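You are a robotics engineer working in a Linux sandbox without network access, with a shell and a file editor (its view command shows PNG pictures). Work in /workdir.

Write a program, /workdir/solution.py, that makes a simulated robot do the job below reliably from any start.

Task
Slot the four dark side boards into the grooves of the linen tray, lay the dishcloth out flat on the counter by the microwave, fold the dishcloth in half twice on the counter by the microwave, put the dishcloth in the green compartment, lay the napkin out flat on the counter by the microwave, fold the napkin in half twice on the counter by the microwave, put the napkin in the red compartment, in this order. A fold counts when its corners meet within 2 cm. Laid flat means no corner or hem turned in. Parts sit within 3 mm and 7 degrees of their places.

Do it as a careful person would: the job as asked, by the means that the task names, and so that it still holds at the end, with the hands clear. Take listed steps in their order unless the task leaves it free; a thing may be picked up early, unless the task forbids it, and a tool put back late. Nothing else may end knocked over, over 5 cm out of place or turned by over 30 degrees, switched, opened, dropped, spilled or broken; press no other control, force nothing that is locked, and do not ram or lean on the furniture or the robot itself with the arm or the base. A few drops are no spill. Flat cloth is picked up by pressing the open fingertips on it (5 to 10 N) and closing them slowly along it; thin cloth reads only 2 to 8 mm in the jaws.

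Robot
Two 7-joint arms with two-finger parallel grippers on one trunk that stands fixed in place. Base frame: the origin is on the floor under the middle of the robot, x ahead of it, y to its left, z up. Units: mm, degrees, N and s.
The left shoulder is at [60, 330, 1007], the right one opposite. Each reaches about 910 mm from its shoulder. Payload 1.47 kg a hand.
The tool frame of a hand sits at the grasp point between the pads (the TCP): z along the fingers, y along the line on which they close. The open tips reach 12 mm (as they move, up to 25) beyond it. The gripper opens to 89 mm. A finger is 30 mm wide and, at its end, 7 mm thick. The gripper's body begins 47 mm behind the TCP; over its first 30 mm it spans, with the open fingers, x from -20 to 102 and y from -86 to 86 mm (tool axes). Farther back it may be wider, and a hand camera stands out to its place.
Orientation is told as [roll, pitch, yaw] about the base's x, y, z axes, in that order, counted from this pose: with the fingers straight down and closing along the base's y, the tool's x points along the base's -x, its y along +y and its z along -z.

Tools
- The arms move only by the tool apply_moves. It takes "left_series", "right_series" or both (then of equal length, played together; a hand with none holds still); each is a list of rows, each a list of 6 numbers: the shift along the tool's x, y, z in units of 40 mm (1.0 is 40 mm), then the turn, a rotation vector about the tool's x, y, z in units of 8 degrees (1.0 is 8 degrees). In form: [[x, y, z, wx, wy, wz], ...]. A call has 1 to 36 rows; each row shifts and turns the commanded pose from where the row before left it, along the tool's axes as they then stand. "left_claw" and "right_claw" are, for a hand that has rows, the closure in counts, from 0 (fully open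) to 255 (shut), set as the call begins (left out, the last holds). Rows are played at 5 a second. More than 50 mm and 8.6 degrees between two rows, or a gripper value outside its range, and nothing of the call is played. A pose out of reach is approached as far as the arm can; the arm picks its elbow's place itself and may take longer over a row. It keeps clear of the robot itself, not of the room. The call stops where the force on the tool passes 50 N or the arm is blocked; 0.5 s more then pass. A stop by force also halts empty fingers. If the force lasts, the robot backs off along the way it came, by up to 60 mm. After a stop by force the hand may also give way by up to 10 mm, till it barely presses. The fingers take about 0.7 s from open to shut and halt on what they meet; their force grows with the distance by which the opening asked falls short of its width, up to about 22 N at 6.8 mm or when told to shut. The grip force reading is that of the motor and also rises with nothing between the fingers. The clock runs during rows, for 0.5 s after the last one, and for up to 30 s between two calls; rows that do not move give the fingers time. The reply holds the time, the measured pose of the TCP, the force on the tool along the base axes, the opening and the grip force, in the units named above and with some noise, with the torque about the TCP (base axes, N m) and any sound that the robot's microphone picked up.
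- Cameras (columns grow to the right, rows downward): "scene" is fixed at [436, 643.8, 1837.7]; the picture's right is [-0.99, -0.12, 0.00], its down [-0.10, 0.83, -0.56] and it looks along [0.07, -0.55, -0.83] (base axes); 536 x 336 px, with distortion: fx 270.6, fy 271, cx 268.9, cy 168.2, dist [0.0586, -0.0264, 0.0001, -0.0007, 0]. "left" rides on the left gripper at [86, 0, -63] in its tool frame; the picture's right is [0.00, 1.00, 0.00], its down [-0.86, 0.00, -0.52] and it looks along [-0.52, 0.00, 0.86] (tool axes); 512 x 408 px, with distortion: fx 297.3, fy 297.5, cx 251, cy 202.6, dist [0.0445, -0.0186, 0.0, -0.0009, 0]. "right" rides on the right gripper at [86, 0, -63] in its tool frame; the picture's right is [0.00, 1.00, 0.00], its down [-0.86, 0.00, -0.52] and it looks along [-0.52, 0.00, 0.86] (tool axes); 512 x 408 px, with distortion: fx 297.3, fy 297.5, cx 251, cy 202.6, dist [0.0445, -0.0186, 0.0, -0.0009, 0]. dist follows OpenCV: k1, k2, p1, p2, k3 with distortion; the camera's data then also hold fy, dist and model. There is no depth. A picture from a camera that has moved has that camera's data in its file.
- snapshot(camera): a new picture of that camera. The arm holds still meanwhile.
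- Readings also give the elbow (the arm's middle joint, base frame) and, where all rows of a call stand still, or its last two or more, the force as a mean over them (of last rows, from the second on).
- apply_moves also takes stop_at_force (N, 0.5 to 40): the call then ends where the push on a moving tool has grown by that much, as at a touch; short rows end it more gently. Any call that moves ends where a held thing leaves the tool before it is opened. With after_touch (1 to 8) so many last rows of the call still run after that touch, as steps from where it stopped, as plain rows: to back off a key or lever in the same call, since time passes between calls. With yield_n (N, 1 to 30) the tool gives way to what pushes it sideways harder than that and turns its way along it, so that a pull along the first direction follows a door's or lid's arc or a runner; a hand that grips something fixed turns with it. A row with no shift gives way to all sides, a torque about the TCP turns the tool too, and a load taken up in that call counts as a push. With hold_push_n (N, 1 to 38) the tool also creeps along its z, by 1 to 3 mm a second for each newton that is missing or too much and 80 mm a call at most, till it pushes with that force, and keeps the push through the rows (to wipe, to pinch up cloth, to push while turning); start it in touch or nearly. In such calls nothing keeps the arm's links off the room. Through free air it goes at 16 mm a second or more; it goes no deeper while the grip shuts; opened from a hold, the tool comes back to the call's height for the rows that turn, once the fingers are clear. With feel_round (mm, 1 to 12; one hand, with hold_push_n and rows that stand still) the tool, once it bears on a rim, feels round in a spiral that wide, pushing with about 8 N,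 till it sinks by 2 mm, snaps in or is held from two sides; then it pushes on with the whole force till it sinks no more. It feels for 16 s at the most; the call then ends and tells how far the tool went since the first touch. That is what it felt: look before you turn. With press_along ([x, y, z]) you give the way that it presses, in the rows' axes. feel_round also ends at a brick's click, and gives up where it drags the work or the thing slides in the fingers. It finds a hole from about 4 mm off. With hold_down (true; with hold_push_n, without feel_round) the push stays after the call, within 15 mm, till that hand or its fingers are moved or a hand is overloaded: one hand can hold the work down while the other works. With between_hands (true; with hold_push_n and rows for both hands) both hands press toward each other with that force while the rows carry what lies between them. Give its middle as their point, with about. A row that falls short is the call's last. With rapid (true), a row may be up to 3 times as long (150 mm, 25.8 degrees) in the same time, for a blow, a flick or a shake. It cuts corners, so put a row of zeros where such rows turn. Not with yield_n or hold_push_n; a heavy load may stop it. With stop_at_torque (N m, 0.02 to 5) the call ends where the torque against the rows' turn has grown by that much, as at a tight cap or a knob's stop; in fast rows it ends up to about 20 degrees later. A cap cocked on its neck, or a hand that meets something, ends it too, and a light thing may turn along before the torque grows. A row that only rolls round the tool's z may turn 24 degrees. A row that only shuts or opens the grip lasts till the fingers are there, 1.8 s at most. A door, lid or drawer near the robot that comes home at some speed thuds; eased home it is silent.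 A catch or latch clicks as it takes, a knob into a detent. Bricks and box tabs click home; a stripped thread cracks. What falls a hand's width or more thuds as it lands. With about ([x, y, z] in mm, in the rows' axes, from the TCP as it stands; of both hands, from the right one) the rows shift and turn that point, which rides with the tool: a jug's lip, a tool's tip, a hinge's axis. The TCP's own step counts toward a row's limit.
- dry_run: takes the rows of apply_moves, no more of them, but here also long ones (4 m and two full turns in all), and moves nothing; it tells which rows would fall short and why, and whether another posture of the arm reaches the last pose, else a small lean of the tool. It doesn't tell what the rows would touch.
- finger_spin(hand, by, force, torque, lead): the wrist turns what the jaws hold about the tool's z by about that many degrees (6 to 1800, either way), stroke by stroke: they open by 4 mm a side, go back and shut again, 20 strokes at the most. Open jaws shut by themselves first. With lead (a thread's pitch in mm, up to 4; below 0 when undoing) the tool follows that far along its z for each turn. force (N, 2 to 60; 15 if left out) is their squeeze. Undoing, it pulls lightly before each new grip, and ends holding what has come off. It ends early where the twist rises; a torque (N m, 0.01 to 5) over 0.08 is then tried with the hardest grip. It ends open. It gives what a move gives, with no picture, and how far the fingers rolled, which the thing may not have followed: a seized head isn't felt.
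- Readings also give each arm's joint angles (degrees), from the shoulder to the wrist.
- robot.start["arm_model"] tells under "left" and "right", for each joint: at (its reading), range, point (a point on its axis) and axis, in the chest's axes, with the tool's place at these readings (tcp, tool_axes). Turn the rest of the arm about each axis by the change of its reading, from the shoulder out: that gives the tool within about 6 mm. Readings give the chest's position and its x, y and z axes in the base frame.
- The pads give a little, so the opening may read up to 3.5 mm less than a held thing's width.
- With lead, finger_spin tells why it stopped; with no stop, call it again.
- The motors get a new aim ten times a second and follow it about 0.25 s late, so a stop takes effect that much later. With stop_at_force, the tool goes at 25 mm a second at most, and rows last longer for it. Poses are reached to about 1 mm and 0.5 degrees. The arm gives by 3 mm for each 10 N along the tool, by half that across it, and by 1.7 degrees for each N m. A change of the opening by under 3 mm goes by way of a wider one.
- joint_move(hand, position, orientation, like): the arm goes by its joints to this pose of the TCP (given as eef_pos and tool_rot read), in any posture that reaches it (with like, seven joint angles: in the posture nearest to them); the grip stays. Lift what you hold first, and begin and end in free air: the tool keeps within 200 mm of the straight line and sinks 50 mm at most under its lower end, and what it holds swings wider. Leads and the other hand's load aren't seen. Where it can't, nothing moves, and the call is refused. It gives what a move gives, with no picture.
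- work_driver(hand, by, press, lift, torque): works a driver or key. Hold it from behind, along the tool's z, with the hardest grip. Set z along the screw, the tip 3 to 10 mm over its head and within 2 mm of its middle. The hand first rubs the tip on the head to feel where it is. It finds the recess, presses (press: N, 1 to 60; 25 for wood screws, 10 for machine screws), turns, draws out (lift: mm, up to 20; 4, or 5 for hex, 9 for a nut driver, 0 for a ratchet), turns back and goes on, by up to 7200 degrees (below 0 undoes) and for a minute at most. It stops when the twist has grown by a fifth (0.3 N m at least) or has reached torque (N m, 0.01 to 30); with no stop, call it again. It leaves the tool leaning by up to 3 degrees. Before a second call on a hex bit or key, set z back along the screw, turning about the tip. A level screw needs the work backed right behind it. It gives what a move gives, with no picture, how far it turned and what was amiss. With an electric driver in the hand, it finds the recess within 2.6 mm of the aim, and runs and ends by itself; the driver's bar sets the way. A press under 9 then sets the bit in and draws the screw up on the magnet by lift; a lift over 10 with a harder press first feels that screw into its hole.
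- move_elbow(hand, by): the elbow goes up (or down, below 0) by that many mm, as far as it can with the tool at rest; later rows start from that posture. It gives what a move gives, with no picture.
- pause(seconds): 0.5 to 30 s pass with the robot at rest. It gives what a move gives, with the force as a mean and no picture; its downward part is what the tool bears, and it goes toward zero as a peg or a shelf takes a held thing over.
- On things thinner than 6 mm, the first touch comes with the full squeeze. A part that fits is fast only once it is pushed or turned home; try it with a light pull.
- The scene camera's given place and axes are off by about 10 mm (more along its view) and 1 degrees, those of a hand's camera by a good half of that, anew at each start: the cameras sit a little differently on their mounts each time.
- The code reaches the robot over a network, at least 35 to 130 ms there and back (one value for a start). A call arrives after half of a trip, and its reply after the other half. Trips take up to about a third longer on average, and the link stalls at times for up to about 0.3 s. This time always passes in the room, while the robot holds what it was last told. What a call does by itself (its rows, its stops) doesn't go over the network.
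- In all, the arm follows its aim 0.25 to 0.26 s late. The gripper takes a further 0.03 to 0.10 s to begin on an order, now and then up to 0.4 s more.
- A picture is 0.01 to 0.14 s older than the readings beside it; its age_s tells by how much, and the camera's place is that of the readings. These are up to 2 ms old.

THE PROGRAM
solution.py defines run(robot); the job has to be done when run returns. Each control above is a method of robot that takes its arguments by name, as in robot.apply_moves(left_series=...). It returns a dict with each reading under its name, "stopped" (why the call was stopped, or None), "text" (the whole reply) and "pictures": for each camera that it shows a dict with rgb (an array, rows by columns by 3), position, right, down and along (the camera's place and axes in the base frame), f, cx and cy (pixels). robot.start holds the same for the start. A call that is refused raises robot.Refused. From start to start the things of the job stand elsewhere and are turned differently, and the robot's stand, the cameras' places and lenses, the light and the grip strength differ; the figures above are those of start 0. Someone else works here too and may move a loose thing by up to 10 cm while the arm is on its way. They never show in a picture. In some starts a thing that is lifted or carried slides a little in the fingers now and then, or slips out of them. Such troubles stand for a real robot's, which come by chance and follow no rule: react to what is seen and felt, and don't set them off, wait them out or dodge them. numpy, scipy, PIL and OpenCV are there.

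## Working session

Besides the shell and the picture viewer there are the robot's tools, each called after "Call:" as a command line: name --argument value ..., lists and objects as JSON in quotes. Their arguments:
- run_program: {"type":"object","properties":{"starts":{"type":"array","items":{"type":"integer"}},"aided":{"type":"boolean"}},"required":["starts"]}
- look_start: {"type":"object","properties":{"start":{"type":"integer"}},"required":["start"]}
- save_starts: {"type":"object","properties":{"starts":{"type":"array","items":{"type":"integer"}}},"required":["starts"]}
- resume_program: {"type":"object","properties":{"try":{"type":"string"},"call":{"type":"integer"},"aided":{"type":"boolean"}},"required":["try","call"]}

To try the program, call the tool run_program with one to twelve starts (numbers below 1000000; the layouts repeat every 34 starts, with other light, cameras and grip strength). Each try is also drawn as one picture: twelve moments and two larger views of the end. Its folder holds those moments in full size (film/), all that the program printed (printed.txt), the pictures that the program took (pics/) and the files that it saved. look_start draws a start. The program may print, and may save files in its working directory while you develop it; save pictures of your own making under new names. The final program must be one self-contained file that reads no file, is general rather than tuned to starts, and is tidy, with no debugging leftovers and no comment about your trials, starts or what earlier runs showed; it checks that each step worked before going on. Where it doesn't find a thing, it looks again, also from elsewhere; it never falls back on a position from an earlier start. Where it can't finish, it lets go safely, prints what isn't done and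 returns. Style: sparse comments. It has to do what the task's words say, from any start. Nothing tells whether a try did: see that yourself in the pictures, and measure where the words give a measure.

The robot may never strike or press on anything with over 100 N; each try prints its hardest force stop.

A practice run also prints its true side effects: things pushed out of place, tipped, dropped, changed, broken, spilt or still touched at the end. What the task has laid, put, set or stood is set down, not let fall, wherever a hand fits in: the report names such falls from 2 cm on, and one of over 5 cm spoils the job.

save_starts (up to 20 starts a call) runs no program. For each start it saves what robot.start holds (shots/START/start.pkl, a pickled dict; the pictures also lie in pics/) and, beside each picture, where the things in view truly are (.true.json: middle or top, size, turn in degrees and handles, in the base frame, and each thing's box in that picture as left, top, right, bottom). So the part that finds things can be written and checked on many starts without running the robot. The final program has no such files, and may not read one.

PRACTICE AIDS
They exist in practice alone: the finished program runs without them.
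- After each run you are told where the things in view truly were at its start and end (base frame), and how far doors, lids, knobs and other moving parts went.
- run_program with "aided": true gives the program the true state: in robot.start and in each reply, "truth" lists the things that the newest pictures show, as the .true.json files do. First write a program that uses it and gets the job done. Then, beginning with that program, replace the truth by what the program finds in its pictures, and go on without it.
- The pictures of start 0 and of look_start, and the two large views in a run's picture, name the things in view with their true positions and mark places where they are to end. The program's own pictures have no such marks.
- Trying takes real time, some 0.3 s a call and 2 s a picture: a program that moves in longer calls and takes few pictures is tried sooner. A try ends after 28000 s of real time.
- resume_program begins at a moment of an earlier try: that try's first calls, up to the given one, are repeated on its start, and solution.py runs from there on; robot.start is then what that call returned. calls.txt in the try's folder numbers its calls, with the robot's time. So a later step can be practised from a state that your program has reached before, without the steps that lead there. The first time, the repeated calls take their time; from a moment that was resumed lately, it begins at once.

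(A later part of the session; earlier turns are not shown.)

```bash
cd /workdir && ls parts dev runs && wc -l parts/* && cat parts/a_core.py
```

```text
dev:
base0.py
base1.py
crop.py
dbg.py
h_linen_old.py
i_linen_mid.py
lg.sh
lib.py
mk.sh
mock.py
mont.py
pin.py
res.sh
scenes0.png
scenes1.png
scenes2.png
seq.py
show.sh
sol.py
summ.py
t_boards.py
t_cloth.py
t_e1.py
t_e10.py
t_e11.py
t_e12.py
t_e2.py
t_e3.py
t_e4.py
t_e5.py
t_e6.py
t_e7.py
t_e8.py
t_e9.py
tiles.py
v.png
var.sh

parts:
a_core.py
b_tray.py
c_boardsee.py
d_clothsee.py
f_survey.py
g_boards.py
h_fingers.py
i_linen.py

runs:
003_start0
004_start0
005_start0
005_start1
005_start2
005_start4
006_start0
006_start1
007_start13
007_start14
007_start3
007_start33
008_start13
008_start14
008_start3
008_start33
009_start3
010_start13
010_start3
011_start13
011_start14
011_start20
011_start22
011_start3
011_start5
012_start0
012_start1
012_start2
012_start4
012_start6
012_start9
013_start0
013_start1
013_start2
013_start4
013_start6
013_start9
014_start4
015_start4
016_start4
017_start4
018_start4
019_start4
020_start4
021_start4
022_start4
023_start4
024_start0
024_start14
024_start3
024_start5
025_start0
026_start3
027_start3
028_start3
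029_start3
030_start3
031_start3
032_start3
033_start3
034_start3
  223 parts/a_core.py
   95 parts/b_tray.py
   60 parts/c_boardsee.py
  119 parts/d_clothsee.py
   81 parts/f_survey.py
  137 parts/g_boards.py
  147 parts/h_fingers.py
  239 parts/i_linen.py
 1101 total
"""Build the linen tray, then flatten, fold and stow the dishcloth and the napkin."""
import itertools

import cv2
import numpy as np
from scipy import ndimage
from scipy.optimize import least_squares
from scipy.spatial.transform import Rotation

HANDS = ("left", "right")
SIDE = {"left": 1, "right": -1}
OTHER = {"left": "right", "right": "left"}
FINGERS_DOWN = np.diag([-1.0, 1.0, -1.0])
OPEN = 88.7
TIP = 24.5
WRIST_BACK, WRIST_ASIDE, ARM_SPAN = 247.0, 76.0, 636.0

DISC_GAP, DISC_RADIUS, TRAY_FLOOR = 194.0, 30.0, 16.0
BOARD_LENGTH, BOARD_THICK, BOARD_HEIGHT, BOARD_TOP = 180.0, 6.0, 54.0, 59.0
TRAY_HALF = np.array([102.0, 203.0])
CLOTH_SIDE, BITE = 290.0, 33.0
GROOVES = [(95, -98, 90), (95, 98, 90), (-2, 194, 0), (-2, -194, 0)]


class Failure(Exception):
    """A step that cannot be completed."""


def unit(v):
    return np.asarray(v, float) / max(np.linalg.norm(v), 1e-9)


def heading(degrees):
    return np.array([np.cos(np.radians(degrees)), np.sin(np.radians(degrees))])


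def bearing(v):
    return np.degrees(np.arctan2(v[1], v[0]))


def nearest(angle, to, period=360):
    return to + (angle - to + period / 2) % period - period / 2


def pose(xy, z, yaw, lean=(0, 0)):
    """TCP place, unwrapped yaw, and the level direction in which the fingers lean (degrees)."""
    return np.array([xy[0], xy[1], z, yaw, lean[0], lean[1]], float)


def shifted(p, xy=(0, 0), z=0.0):
    return p + pose(xy, z, 0)


def lean_matrix(lean):
    return Rotation.from_rotvec([lean[1], -lean[0], 0], degrees=True).as_matrix()


def axes(p):
    return lean_matrix(p[4:]) @ Rotation.from_euler("z", p[3], degrees=True).as_matrix() @ FINGERS_DOWN


def pose_of(place, frame, near_yaw):
    z = frame[:, 2]
    lean = np.degrees(np.arctan2(np.hypot(z[0], z[1]), -z[2])) * unit(z[:2])
    spin = lean_matrix(lean).T @ frame @ FINGERS_DOWN
    return pose(place, place[2], nearest(bearing(spin[:, 0]), near_yaw), lean)


def row_between(a, b):
    frame = axes(a)
    turn = Rotation.from_matrix(frame.T @ axes(b)).as_rotvec(degrees=True)
    return np.r_[frame.T @ (b[:3] - a[:3]) / 40, turn / 8].tolist()


class View:
    """A picture with its camera; mount corrects the given place and axes, in the camera's frame."""

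    def __init__(self, picture, mount=(0,) * 6):
        self.picture = picture
        self.rgb = picture["rgb"]
        given = Rotation.from_matrix(np.array([picture[k] for k in ("right", "down", "along")]).T)
        self.origin = np.array(picture["position"]) + given.apply(mount[:3])
        self.frame = (given * Rotation.from_rotvec(mount[3:], degrees=True)).as_matrix()
        self.lens = np.array([[picture["f"], 0, picture["cx"]],
                              [0, picture.get("fy", picture["f"]), picture["cy"]], [0, 0, 1]])
        self.dist = np.array(picture.get("dist", np.zeros(5)), float)

    def rays(self, pixels):
        flat = cv2.undistortPoints(np.asarray(pixels, float).reshape(-1, 1, 2), self.lens, self.dist)[:, 0]
        return np.c_[flat, np.ones(len(flat))] @ self.frame.T

    def on_level(self, pixels, z):
        rays = self.rays(pixels)
        return self.origin[:2] + rays[:, :2] * ((z - self.origin[2]) / np.minimum(rays[:, 2:], -1e-3))

    def project(self, points):
        local = (np.asarray(points, float) - self.origin) @ self.frame
        depth = np.maximum(local[..., 2], 1e-3)
        x, y = local[..., 0] / depth, local[..., 1] / depth
        r = np.minimum(x * x + y * y, 2.0)
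        k1, k2, p1, p2, k3 = self.dist
        gain = 1 + r * (k1 + r * (k2 + r * k3))
        x, y = np.clip(x, -3, 3), np.clip(y, -3, 3)
        u = x * gain + 2 * p1 * x * y + p2 * (r + 2 * x * x)
        v = y * gain + 2 * p2 * x * y + p1 * (r + 2 * y * y)
        return np.stack([u, v], -1) * np.diag(self.lens)[:2] + self.lens[:2, 2]

    def sample(self, image, xy, z, outside=0):
        """Values of an image at the level places xy (rows by columns by 2)."""
        pixels = self.project(np.dstack([xy, np.broadcast_to(z, xy.shape[:2])])).astype(np.float32)
        return cv2.remap(image, pixels, None, cv2.INTER_LINEAR, borderValue=outside)

    def tints(self):
        """Log ratios of red and of blue to green."""
        light = np.log(cv2.GaussianBlur(self.rgb.astype(np.float32), (0, 0), 0.6) + 6)
        return light[..., 0] - light[..., 1], light[..., 2] - light[..., 1]


class Arms:
    """Moves the hands through absolute poses and keeps the latest readings."""

    def __init__(self, robot):
        self.robot = robot
        self.reading = robot.start
        self.mount = {hand: np.zeros(6) for hand in HANDS}
        chest = np.array(robot.start["chest position"])
        self.shoulder = {hand: chest + robot.start["arm_model"][hand]["point"][0] for hand in HANDS}
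        self.aim = {hand: self.measured(hand) for hand in HANDS}

    def measured(self, hand):
        place = self.reading[hand + "_eef_pos"]
        turn = Rotation.from_euler("xyz", self.reading[hand + "_tool_rot"], degrees=True)
        wound = SIDE[hand] * (self.reading[hand + "_joint angles"][6] + 180)
        return pose_of(place, turn.as_matrix() @ FINGERS_DOWN, bearing(self.outward(hand, place)) + wound)

    def width(self, hand):
        return self.reading[hand + "_grip_width"]

    def force(self, hand):
        return np.array(self.reading[hand + "_force"])

    def span(self, hand, p):
        """Distance from the shoulder to the wrist that the pose needs."""
        z = axes(p)[:, 2]
        arm = p[:3] - WRIST_BACK * z - self.shoulder[hand]
        return np.hypot(arm @ z, np.linalg.norm(arm - (arm @ z) * z) - WRIST_ASIDE)

    def outward(self, hand, xy):
        return unit(xy[:2] - self.shoulder[hand][:2])

    def reaching(self, hand, p, way=None, most=65):
        """The pose with the least added lean that brings it within reach."""
        if self.span(hand, p) <= ARM_SPAN:
            return p
        way = self.outward(hand, p) if way is None else way
        options = [p + pose((0, 0), 0, 0, way * lean) for lean in range(most + 1)]
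        return min(options, key=lambda q: max(self.span(hand, q), ARM_SPAN))

    def move(self, paths, step=100, turn=22, grip=None, rest=0, **options):
        """Play the hands' waypoints together; returns why it stopped early, or None."""
        paths = {hand: [self.reaching(hand, p) for p in np.atleast_2d(path)] for hand, path in paths.items()}
        tracks = {hand: [self.aim[hand]] for hand in paths}
        for leg in range(max(map(len, paths.values()))):
            goals = {hand: path[min(leg, len(path) - 1)] for hand, path in paths.items()}
            gaps = np.array([goals[hand] - tracks[hand][-1] for hand in paths])
            shift = np.linalg.norm(gaps[:, :3], axis=1).max() / (step[leg] if np.ndim(step) else step)
            swing = (np.abs(gaps[:, 3]) + np.linalg.norm(gaps[:, 4:], axis=1)).max() / turn
            count = int(np.ceil(max(shift, swing, 0.5)))
            for hand in paths:
                tracks[hand] += list(np.linspace(tracks[hand][-1], goals[hand], count + 1)[1:])
        for hand, track in tracks.items():
            track += [track[-1]] * rest
            opening = grip.get(hand) if isinstance(grip, dict) else grip
            if opening is not None:
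                options[hand + "_claw"] = int(np.clip(round(255 * (1 - opening / OPEN)), 0, 255))
        for first in range(0, len(track) - 1, 36):
            parts = {hand: track[first:first + 37] for hand, track in tracks.items()}
            series = {hand + "_series": [row_between(a, b) for a, b in zip(part, part[1:])]
                      for hand, part in parts.items()}
            rows = np.concatenate(list(series.values()))
            if np.linalg.norm(rows[:, :3], axis=1).max() > 1.24 or np.linalg.norm(rows[:, 3:], axis=1).max() > 1.06:
                series["rapid"] = True
            self.reading = self.robot.apply_moves(**series, **options)
            for hand, part in parts.items():
                short = np.linalg.norm(self.measured(hand) - part[-1]) > 10 + 1.2 * np.linalg.norm(self.force(hand))
                drifted = short or self.reading["stopped"] or "hold_push_n" in options
                if short and not self.reading["stopped"] and "hold_push_n" not in options: say(self, hand, "SHORT %s" % part[-1].round().tolist())  #D
                self.aim[hand] = self.measured(hand) if drifted else part[-1]
            if self.reading["stopped"]:
                if "as was asked" not in self.reading["stopped"]: log("STOP", self.reading["clock"], self.reading["stopped"])  #D
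                break
        return self.reading["stopped"]

    def grip(self, hands, opening, rest=0):
        return self.move({hand: self.aim[hand] for hand in hands}, grip=opening, rest=rest)

    def settle(self, hand, goal, point, within=0.3):
        """Nudge the hand until a point that rides with it is level with where the goal would put it."""
        local = axes(goal).T @ (point - goal[:3])
        for _ in range(4):
            now = self.measured(hand)
            gap = (point - now[:3] - axes(now) @ local)[:2]
            if np.linalg.norm(gap) < within:
                break
            self.move({hand: shifted(self.aim[hand], gap)})

    def look(self, camera):
        return dbg_look(self, camera)  #D
        return View(self.robot.snapshot(camera=camera)["pictures"][camera], self.mount[camera])

    def viewpoint(self, hand, target, distance, yaw, lean, right=0.0, down=-0.15):
        """A reachable pose that shows the target above the fingers in the hand's picture."""
        start = View(self.robot.start["pictures"][hand])
        turn = Rotation.from_euler("xyz", self.robot.start[hand + "_tool_rot"], degrees=True)
        tool = turn.as_matrix() @ FINGERS_DOWN
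        sight = tool.T @ (start.origin - self.robot.start[hand + "_eef_pos"]
                          + distance * start.frame @ unit([right, down, 1]))
        options = []
        for extra in range(0, 41, 2):
            p = pose((0, 0), 0, yaw, lean + extra * self.outward(hand, target))
            p[:3] = target - axes(p) @ sight
            options.append(p)
        return min(options, key=lambda q: max(self.span(hand, q), ARM_SPAN - 15))
```

```bash
cd /workdir && cat parts/h_fingers.py parts/i_linen.py
```

```text
class Mishap(Exception):
    """A move that went wrong and can be tried again."""


class Pinch:
    """A hand's hold on cloth: where the pads meet, the way they close, and how far the hand follows meanwhile."""

    def __init__(self, hand, xy, way, gape, sweep=0.0, lean=(0, 0)):
        self.hand, self.xy, self.way, self.gape, self.sweep, self.lean = hand, xy, way, gape, sweep, lean
        self.yaw = None

    @classmethod
    def of_hem(cls, hand, tip, way, across, bite=BITE, lean=0.0):
        """Beside the point tip; way is square to the hem and across runs along it."""
        return cls(hand, tip + bite * way + (18 + lean / 4) * across, way, bite + 11, bite / 2 + 5, lean * across)

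    def raised(self, rise):
        return pose(self.xy, rise, self.yaw, self.lean)


class Line:
    """A line of the cloth that both hands hold; at each of its ends, the cloth lies toward that end's body."""

    def __init__(self, pinches, ends, bodies, length=None):
        self.pinches, self.ends, self.bodies = pinches, ends, bodies
        self.length = length or np.linalg.norm(ends[0] - ends[1])
        self.sense = np.sign(cross(bodies[0] + bodies[1], ends[0] - ends[1]))

    def left(self, way):
        return self.sense * heading(bearing(way) + 90)

    def lifted(self, stages):
        return {p.hand: [shifted(p.raised(rise), along * body) for along, rise in stages]
                for p, body in zip(self.pinches, self.bodies)}

    def paths(self, base, way, stages):
        """Waypoints for stages, each the hands' distance from base toward way and their rise."""
        paths = {}
        for p, end, body in zip(self.pinches, self.ends, self.bodies):
            twist = nearest(bearing(way) - bearing(body), 0)
            aside = (self.length / 2 - abs(cross(body, p.xy - end))) * SIDE[p.hand] * self.left(way)
            lean = np.linalg.norm(p.lean) * heading(bearing(p.lean) + twist)
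            paths[p.hand] = [pose(base + along * way + aside, rise, p.yaw + twist, lean) for along, rise in stages]
        return paths


class Fingers:
    """Works on cloth with poses that give the fingertips' place and their rise over the counter."""

    HULL = np.array([(x, y * share, z) for share in (-1, -0.5, 0, 0.5, 1) for x, y, z in
                     [(-20, 80, -47), (20, 80, -47), (-20, 80, -77), (20, 80, -77), (60, 25, -47), (102, 25, -47),
                      (105, 25, -77), (-40, 40, -105), (-42, 42, -140), (-45, 45, -180), (-15, 40, 0), (15, 40, 0)]])

    def __init__(self, place):
        self.place, self.arms = place, place.arms

    def tcp(self, hand, tips, way=None):
        p = upright = shifted(tips, z=self.place.counter + TIP)
        spare = max(0, int(60 - np.linalg.norm(tips[4:])))
        for _ in range(3):
            p = np.r_[upright[:4], self.arms.reaching(hand, np.r_[p[:4], tips[4:]], way, spare)[4:]]
            frame = axes(p)
            p = shifted(p, -TIP * frame[:2, 2], 15 * abs(frame[2, 0]) - TIP * (1 + frame[2, 2]))
        return p

    def straddling(self, pinch):
        """The open fingertips' pose, level on both sides of the hem; None if the hand can't get there."""
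        hand, tray = pinch.hand, self.place.tray
        tips = shifted(pinch.raised(0), -pinch.sweep * pinch.way)
        p = self.tcp(hand, tips, heading(nearest(pinch.yaw, bearing(self.arms.outward(hand, tips)), 180)))
        hull = p[:3] + self.HULL @ axes(p).T
        local = (hull[:, :2] - tray.xy) @ np.array([heading(tray.yaw), heading(tray.yaw + 90)]).T
        room = hull[:, 2] - self.place.counter - BOARD_TOP * (np.abs(local) < TRAY_HALF + 6).all(1)
        return np.r_[tips[:4], p[4:]] if room.min() > 6 and self.arms.span(hand, p) < ARM_SPAN + 3 else None

    def wind(self, pinch, goal, twist):
        """Choose the wrist's turn so that it can twist on the way to goal; returns how awkward that is."""
        strains = {}
        for pinch.yaw in bearing(pinch.way) + np.arange(-630, 631, 180):
            ends = SIDE[pinch.hand] * np.array([pinch.yaw + turn - bearing(self.arms.outward(pinch.hand, xy))
                                                for turn, xy in ((0, pinch.xy), (twist, goal))])
            start = self.straddling(pinch) if np.abs(ends - 180).max() < 168 else None
            strains[pinch.yaw] = np.inf if start is None else abs(ends.mean() - 205) + 8 * np.linalg.norm(start[4:])
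        pinch.yaw = min(strains, key=strains.get)
        return strains[pinch.yaw]

    def can_lay(self, line, base, way):
        return all(self.wind(p, base + 115 * SIDE[p.hand] * line.left(way), nearest(bearing(way) - bearing(body), 0)) < np.inf
                   for p, body in zip(line.pinches, line.bodies))

    def move(self, paths, **options):
        paths = {hand: [self.tcp(hand, p) for p in np.atleast_2d(path)] for hand, path in paths.items()}
        stopped = self.arms.move(paths, **options)
        if stopped:
            raise Mishap(stopped)

    def carry(self, paths, step=20, turn=8, **options):
        self.move(paths, step=step, turn=turn, **options)
        if not all(map(self.holds, paths)):
            raise Mishap("the cloth slipped out")

    def pinch(self, pinches, press=10):
        """Press both fingertips down, and sweep the cloth up to the inner one with the outer one."""
        arms = self.arms
        starts = {p.hand: self.straddling(p) for p in pinches}
        if any(p is None for p in starts.values()):
            raise Mishap("out of reach")
        gapes = np.linspace(pinches[0].gape, 0, 5)
        shortened = 0.00236 * np.maximum(gapes - 16, 0) ** 2
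        self.move({hand: [shifted(p, z=110), shifted(p, z=25)] for hand, p in starts.items()},
                  step=[90, 35], grip=gapes[0], rest=1)
        arms.aim.update({hand: arms.measured(hand) for hand in starts})
        self.move({hand: shifted(p, z=-shortened[0] - 2) for hand, p in starts.items()}, step=8)
        for gape, growth in zip(gapes[1:], -np.diff(shortened)):
            for _ in range(6 if gape == gapes[1] else 2 if gape > 20 else 0):
                tilts = {p.hand: 1.2 * self.rocks(p) for p in pinches}
                if not any(tilts.values()) and min(arms.force(hand)[2] for hand in starts) > 0.65 * press:
                    break
                arms.move({p.hand: self.bearing_down(p, press, 0, tilts[p.hand]) for p in pinches})
            arms.move({p.hand: shifted(self.bearing_down(p, press, p.sweep / 5, 0), z=growth) for p in pinches}, grip=gape)
        for hand in starts: say(arms, hand, "shut")  #D
        if not all(map(self.holds, starts)):
            raise Mishap("the pinch came up empty")

    def rocks(self, pinch):
        """Whether the inner fingertip bears nearly all of the push."""
        arms, hand = self.arms, pinch.hand
        force = arms.force(hand)
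        moment = 1000 * np.array(arms.reading[hand + "_moment"]) - np.cross(TIP * axes(arms.aim[hand])[:, 2], force)
        return force[2] > 3 and cross(moment, pinch.way) > 0.22 * force[2] * (arms.width(hand) + 7)

    def bearing_down(self, pinch, press, sweep, tilt):
        """The hand's next pose: nearer to the wanted push, and with the outer fingertip tilted down."""
        aim = self.arms.aim[pinch.hand]
        rise = (0.25 if sweep else 0.5) * (self.arms.force(pinch.hand)[2] - press) - 0.2 * tilt
        place = aim[:3] + np.r_[(sweep - np.radians(tilt) * TIP) * pinch.way, rise]
        return pose_of(place, lean_matrix(tilt * pinch.way) @ axes(aim), aim[3])

    def holds(self, hand):
        return 1 < self.arms.width(hand) < 25

    def let_go(self, hands, opening=OPEN):
        arms = self.arms
        arms.grip(hands, opening, rest=1)
        arms.move({hand: [shifted(arms.aim[hand], z=z) for z in (30, 110)] for hand in hands}, step=[15, 45])


class Linen:
    """Flattens, folds and stows one cloth on the counter to the left of the tray."""

    def __init__(self, place, colour):
        self.place, self.arms, self.colour = place, place.arms, colour
        self.fingers = Fingers(place)
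        self.table = place.tray
        self.middle = self.table.place(20, 415)
        self.ahead, self.left = heading(self.table.yaw), heading(self.table.yaw + 90)
        self.grid = level_grid(self.table.xy, self.table.yaw, np.arange(-200.0, 400), np.arange(200.0, 700))
        self.tried, self.areas = [], []
        self.folds, self.way = 0, None

    def outlines(self, hand):
        return cloth_outlines(self.arms.look(hand), self.colour, self.grid, self.place.counter + 2)

    def see(self):
        arms = self.arms
        for x, y in ((80, 420), (210, 470), (40, 330), (40, 540), (190, 330)):
            above = arms.viewpoint("left", np.r_[self.table.place(x, y), self.place.counter], 470, 180, (22, 0))
            arms.move({"left": above, "right": self.place.rest_pose("right")}, grip=OPEN, rest=1)
            outline = next(iter(self.outlines("left")), None)
            if outline and outline.whole:
                note(self, outline)  #D
                return outline
        raise Failure("it was not found")

    def spot(self, x, y):
        """A corner of the square where the cloth is to lie; x and y are signs."""
        return self.middle + CLOTH_SIDE / 2 * (x * self.ahead + y * self.left)

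    def in_place(self, outline):
        spots = [self.spot(x, y) for x in (-1, 1) for y in (-1, 1)]
        return all(np.linalg.norm(outline.tips() - spot, axis=1).min() < 45 for spot in spots)

    def open_out(self, outline):
        """Do the most promising of the moves that the outline allows."""
        self.areas.append(outline.area / CLOTH_SIDE ** 2)
        for worth, action, details in sorted(self.options(outline), key=lambda option: -option[0]):
            did(action.__name__, worth, details)  #D
            before = self.tried
            self.tried = before[-4:] + [corner.xy for corner in details if isinstance(corner, Corner)]
            if action(*details):
                return
            self.tried = before
        raise Failure("it lies out of reach")

    def options(self, outline):
        def fresh(corner):
            return (corner.score + 0.01) * 0.3 ** sum(np.linalg.norm(corner.xy - xy) < 15 for xy in self.tried)

        for corner in outline.corners:
            out = unit(corner.xy - outline.centre) - 0.7 * corner.inward + (self.middle - outline.centre) / 150
            x, y = np.sign(out @ self.ahead - 0.6), np.sign(out @ self.left)
            gain = (self.spot(x, y) - corner.xy) @ unit(x * self.ahead + y * self.left)
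            yield fresh(corner) * np.clip(gain / 90, 0.02, 1) * 0.6, self.drag, (corner, x, y)
        for right, left in itertools.permutations(outline.corners[:0 if self.stuck() else 6], 2):
            chord = left.xy - right.xy
            if not (175 < np.linalg.norm(chord) < CLOTH_SIDE + 10 and -8 < bearing(chord) - self.table.yaw < 165):
                continue
            hems = outline.hem(left, right), outline.hem(right, left)
            body = hems[0] - hems[1] if max(hems) > 0.3 else cross(right.inward + left.inward, chord)
            yield min(fresh(left), fresh(right)) * (0.35 + 1.2 * max(hems)), self.spread, (left, right, np.sign(body))

    def stuck(self):
        """Whether the cloth has stayed doubled through the last moves."""
        return len(self.areas) > 3 and max(self.areas[-3:]) < min(self.areas[-4] + 0.04, 0.7)

    def drag(self, corner, x, y):
        """Draw one corner low over the counter to its place; of a doubled cloth, the top layer only."""
        out = unit(x * self.ahead + y * self.left)
        twist = np.clip(nearest(bearing(-out) - bearing(corner.inward), 0), -130, 130)
        goal = self.spot(x, y) - 36 * out
        pinches = [Pinch.of_hem("left", corner.xy, *hems) for hems in itertools.permutations(corner.hems())]
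        for pinch in pinches if self.stuck() else ():
            pinch.xy, pinch.gape = pinch.xy + 16 * corner.inward, 40
        strains = [self.fingers.wind(pinch, goal, twist) for pinch in pinches]
        if np.isinf(min(strains)):
            return False
        pinch = pinches[np.argmin(strains)]
        self.fingers.pinch([pinch], 5 if self.stuck() else 9)
        start, end = pinch.raised(0), pose(goal, 16, pinch.yaw + twist)
        rise = min(55, np.linalg.norm(goal - pinch.xy) / 4)
        self.fingers.carry({"left": [shifted(0.8 * start + 0.2 * end, z=rise), shifted(end, -20 * out, rise / 5), end]}, 30, 14)
        self.fingers.let_go(["left"])
        return True

    def spread(self, left, right, sign):
        """Hold one side taut and let the cloth hang; then swing it out, or draw it in over the counter's edge."""
        body = sign * self.ahead
        hems = [corner.hems()[::int(sign) * SIDE[hand]] for hand, corner in zip(HANDS, (left, right))]
        ends = [left.xy, right.xy]
        line = Line([Pinch.of_hem(hand, end, *ways) for hand, end, ways in zip(HANDS, ends, hems)],
                    ends, [ways[1] for ways in hems], CLOTH_SIDE)
        if line.sense != sign or not self.fingers.can_lay(line, self.middle, body):
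            return False
        self.fingers.pinch(line.pinches, 8)
        self.fingers.carry(line.lifted([(0, 80)]), 35)
        if sign > 0:
            self.fingers.carry(line.paths(self.middle, body, [(-100, 295)]), 30, rest=5)
            self.fingers.carry(line.paths(self.middle, body, [(-40, 295), (20, 280), (-30, 205), (-75, 125), (-105, 65), (-127, 14)]),
                               [150] * 5 + [20])
        else:
            self.fingers.carry(line.paths(self.middle, body, [(120, 290), (205, 285), (205, 280), (205, 210), (90, 180),
                                                              (-60, 95), (-127, 14)]), [30, 25, 2, 20, 25, 25, 20])
        self.fingers.let_go(HANDS, 70)
        return True

    def first_fold(self, outline):
        """Pinch up the middles of the side hems, let both halves hang, and trail them down together."""
        near, far = outline.end(self.ahead), outline.end(-self.ahead)[::-1]
        ends = [(a + b) / 2 for a, b in zip(near, far)]
        across = unit(ends[0] - ends[1])
        body, way = heading(bearing(across) - 90), heading(self.table.yaw - 70)
        line = Line([Pinch(hand, end - 18 * SIDE[hand] * across, body, 40) for hand, end in zip(HANDS, ends)], ends, [body] * 2)
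        log("  ends", np.array(ends))  #D
        centre = self.table.place(35, 362)
        self.fingers.can_lay(line, centre, way)
        self.fingers.pinch(line.pinches, 8)
        self.fingers.carry(line.lifted([(0, 60), (0, 165)]), 25)
        self.fingers.carry(line.paths(centre, way, [(-160, 165), (-160, 157), (-145, 140), (-45, 112), (5, 80), (40, 40), (55, 15)]),
                           [25, 2] + [18] * 5)
        self.fingers.let_go(HANDS, 60)
        self.part()
        self.folds, self.way = 1, way

    def narrow_hem(self, outline, body, bite):
        """Bring both hands over the end opposite body, leaning apart, with both cameras toward its left."""
        ends = outline.end(body)
        across = unit(ends[0] - ends[1])
        body = heading(bearing(across) - 90)
        hem = Line([Pinch.of_hem(hand, end, body, -SIDE[hand] * across, bite, lean)
                    for hand, end, lean in zip(HANDS, ends, (8, 32))], ends, [body] * 2)
        for pinch in hem.pinches:
            pinch.yaw = bearing(across) + 180 * SIDE[pinch.hand]
            self.fingers.move({pinch.hand: shifted(pinch.raised(170), 50 * SIDE[pinch.hand] * across)})
        return hem

    def lift_layers(self, hem):
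        """Pinch a hem of several layers, and see that none of them stays behind on the counter."""
        self.fingers.pinch(hem.pinches, 12)
        self.fingers.carry(hem.lifted([(5, 55)]))
        first, second = hem.pinches
        grid = level_grid((first.xy + second.xy) / 2, bearing(first.way), np.arange(-110.0, -25), np.arange(-60.0, 80))
        view = self.arms.look("left")
        behind = (view.sample(cloth_dye(view, self.colour), grid, self.place.counter + 2, -1) > 0).sum()
        lifted(self, behind)  #D
        if behind > 1e9:
            self.fingers.carry(hem.lifted([(-25, 28)]))
            raise Mishap("a layer was missed")

    def part(self):
        arms = self.arms
        across = unit((arms.aim["left"] - arms.aim["right"])[:2])
        arms.move({hand: shifted(arms.aim[hand], 50 * SIDE[hand] * across, 40) for hand in HANDS})
        arms.move({"right": self.place.rest_pose("right")})

    def lower_hem(self, hem, base, way):
        """The middle of the lower half's hem and the way from there to the crease, as both hands see them."""
        left, gaps = hem.left(way), {}
        for hand in HANDS:
            patches = self.outlines(hand)
            if patches:
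                corner = bounding_corner(np.concatenate([patch.points for patch in patches]), -way, SIDE[hand] * left)
                gap = corner - base - hem.length / 2 * SIDE[hand] * left
                mid(self, hand, corner, [gap @ way, gap @ left])  #D
                if np.linalg.norm(gap) < 60:
                    gaps[hand] = gap
        if len(gaps) < 2:
            return base + sum(gaps.values()), way
        shift = (gaps["left"] + gaps["right"]) / 2
        if self.folds:
            shift += (gaps["left"] - shift) @ left * left
        return base + shift, unit(way + (gaps["right"] - gaps["left"]) @ way / hem.length * left)

    def fold(self, hem, base, way):
        """Let the cloth hang, trail its lower half down from base toward way, and bring the rest back over it."""
        self.fingers.carry(hem.lifted([(30, 200)]), 30)
        self.fingers.carry(hem.paths(base, way, [(-70, 265), (-70, 255), (-55, 228), (30, 190), (180, 110), (120, 62)]),
                           [25, 2, 15, 20, 20, 18], rest=1)
        for stages in ([(78, 44)], [(56, 38), (44, 28)]):
            base, way = self.lower_hem(hem, base, way)
            self.fingers.carry(hem.paths(base, way, stages), 15, rest=1)
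        self.fingers.let_go(HANDS, 80)
        self.part()
        self.folds, self.way = self.folds + 1, way

    def stow(self, outline):
        """Carry the folded cloth by all four hems, and trail it down into its compartment."""
        tray = self.place.tray
        hem = self.narrow_hem(outline, self.way, 58)
        self.lift_layers(hem)
        self.fingers.carry(hem.lifted([(25, 175)]))
        stages = np.array([(0, 165), (55, 150), (55, 142), (55, 92), (45, 78), (15, 55), (-8, 36), (-16, 30)])
        self.fingers.carry(hem.paths(tray.mark(self.colour) - 3 * heading(tray.yaw), heading(tray.yaw), stages + (0, TRAY_FLOOR)),
                           [25, 20, 2] + [15] * 5)
        self.fingers.let_go(HANDS, 80)
        self.part()

    def recover(self):
        """Lay down whatever is still held, and clear the hands."""
        arms = self.arms
        arms.aim = {hand: arms.measured(hand) for hand in HANDS}
        holding = [hand for hand in HANDS if self.fingers.holds(hand) and arms.aim[hand][2] > self.place.counter + 75]
        idle = [hand for hand in HANDS if hand not in holding and arms.aim[hand][2] < self.place.counter + 200]
        if idle:
            self.fingers.let_go(idle, 70)
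        if len(holding) == 1:
            arms.move({OTHER[holding[0]]: self.place.rest_pose(OTHER[holding[0]])}, step=45)
        if holding:
            shift = self.spot(-0.6, -0.2) - np.mean([arms.aim[hand][:2] for hand in holding], axis=0)
            arms.move({hand: [pose(arms.aim[hand][:2] + shift + along * self.ahead, self.place.counter + rise, arms.aim[hand][3], arms.aim[hand][4:])
                              for along, rise in ((60, 220), (0, 50))] for hand in holding}, step=25)
            self.fingers.let_go(holding, 70)
        self.part()

    def put_away(self):
        for _ in range(13):
            outline = self.see()
            if not judge(self, outline):  #D
                self.folds = 0
            try:
                if self.folds == 2:
                    self.stow(outline)
                    return
                if self.folds == 1:
                    hem = self.narrow_hem(outline, heading(bearing(self.way) + 90), 44)
                    self.lift_layers(hem)
                    self.fold(hem, self.table.place(-100, 330), heading(self.table.yaw + 12))
                elif judge(self, outline) and self.in_place(outline):
                    self.first_fold(outline)
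                else:
                    self.open_out(outline)
            except Mishap as mishap:
                log("MISHAP", mishap)  #D
                self.recover()
        raise Failure("it could not be laid flat and folded")
```

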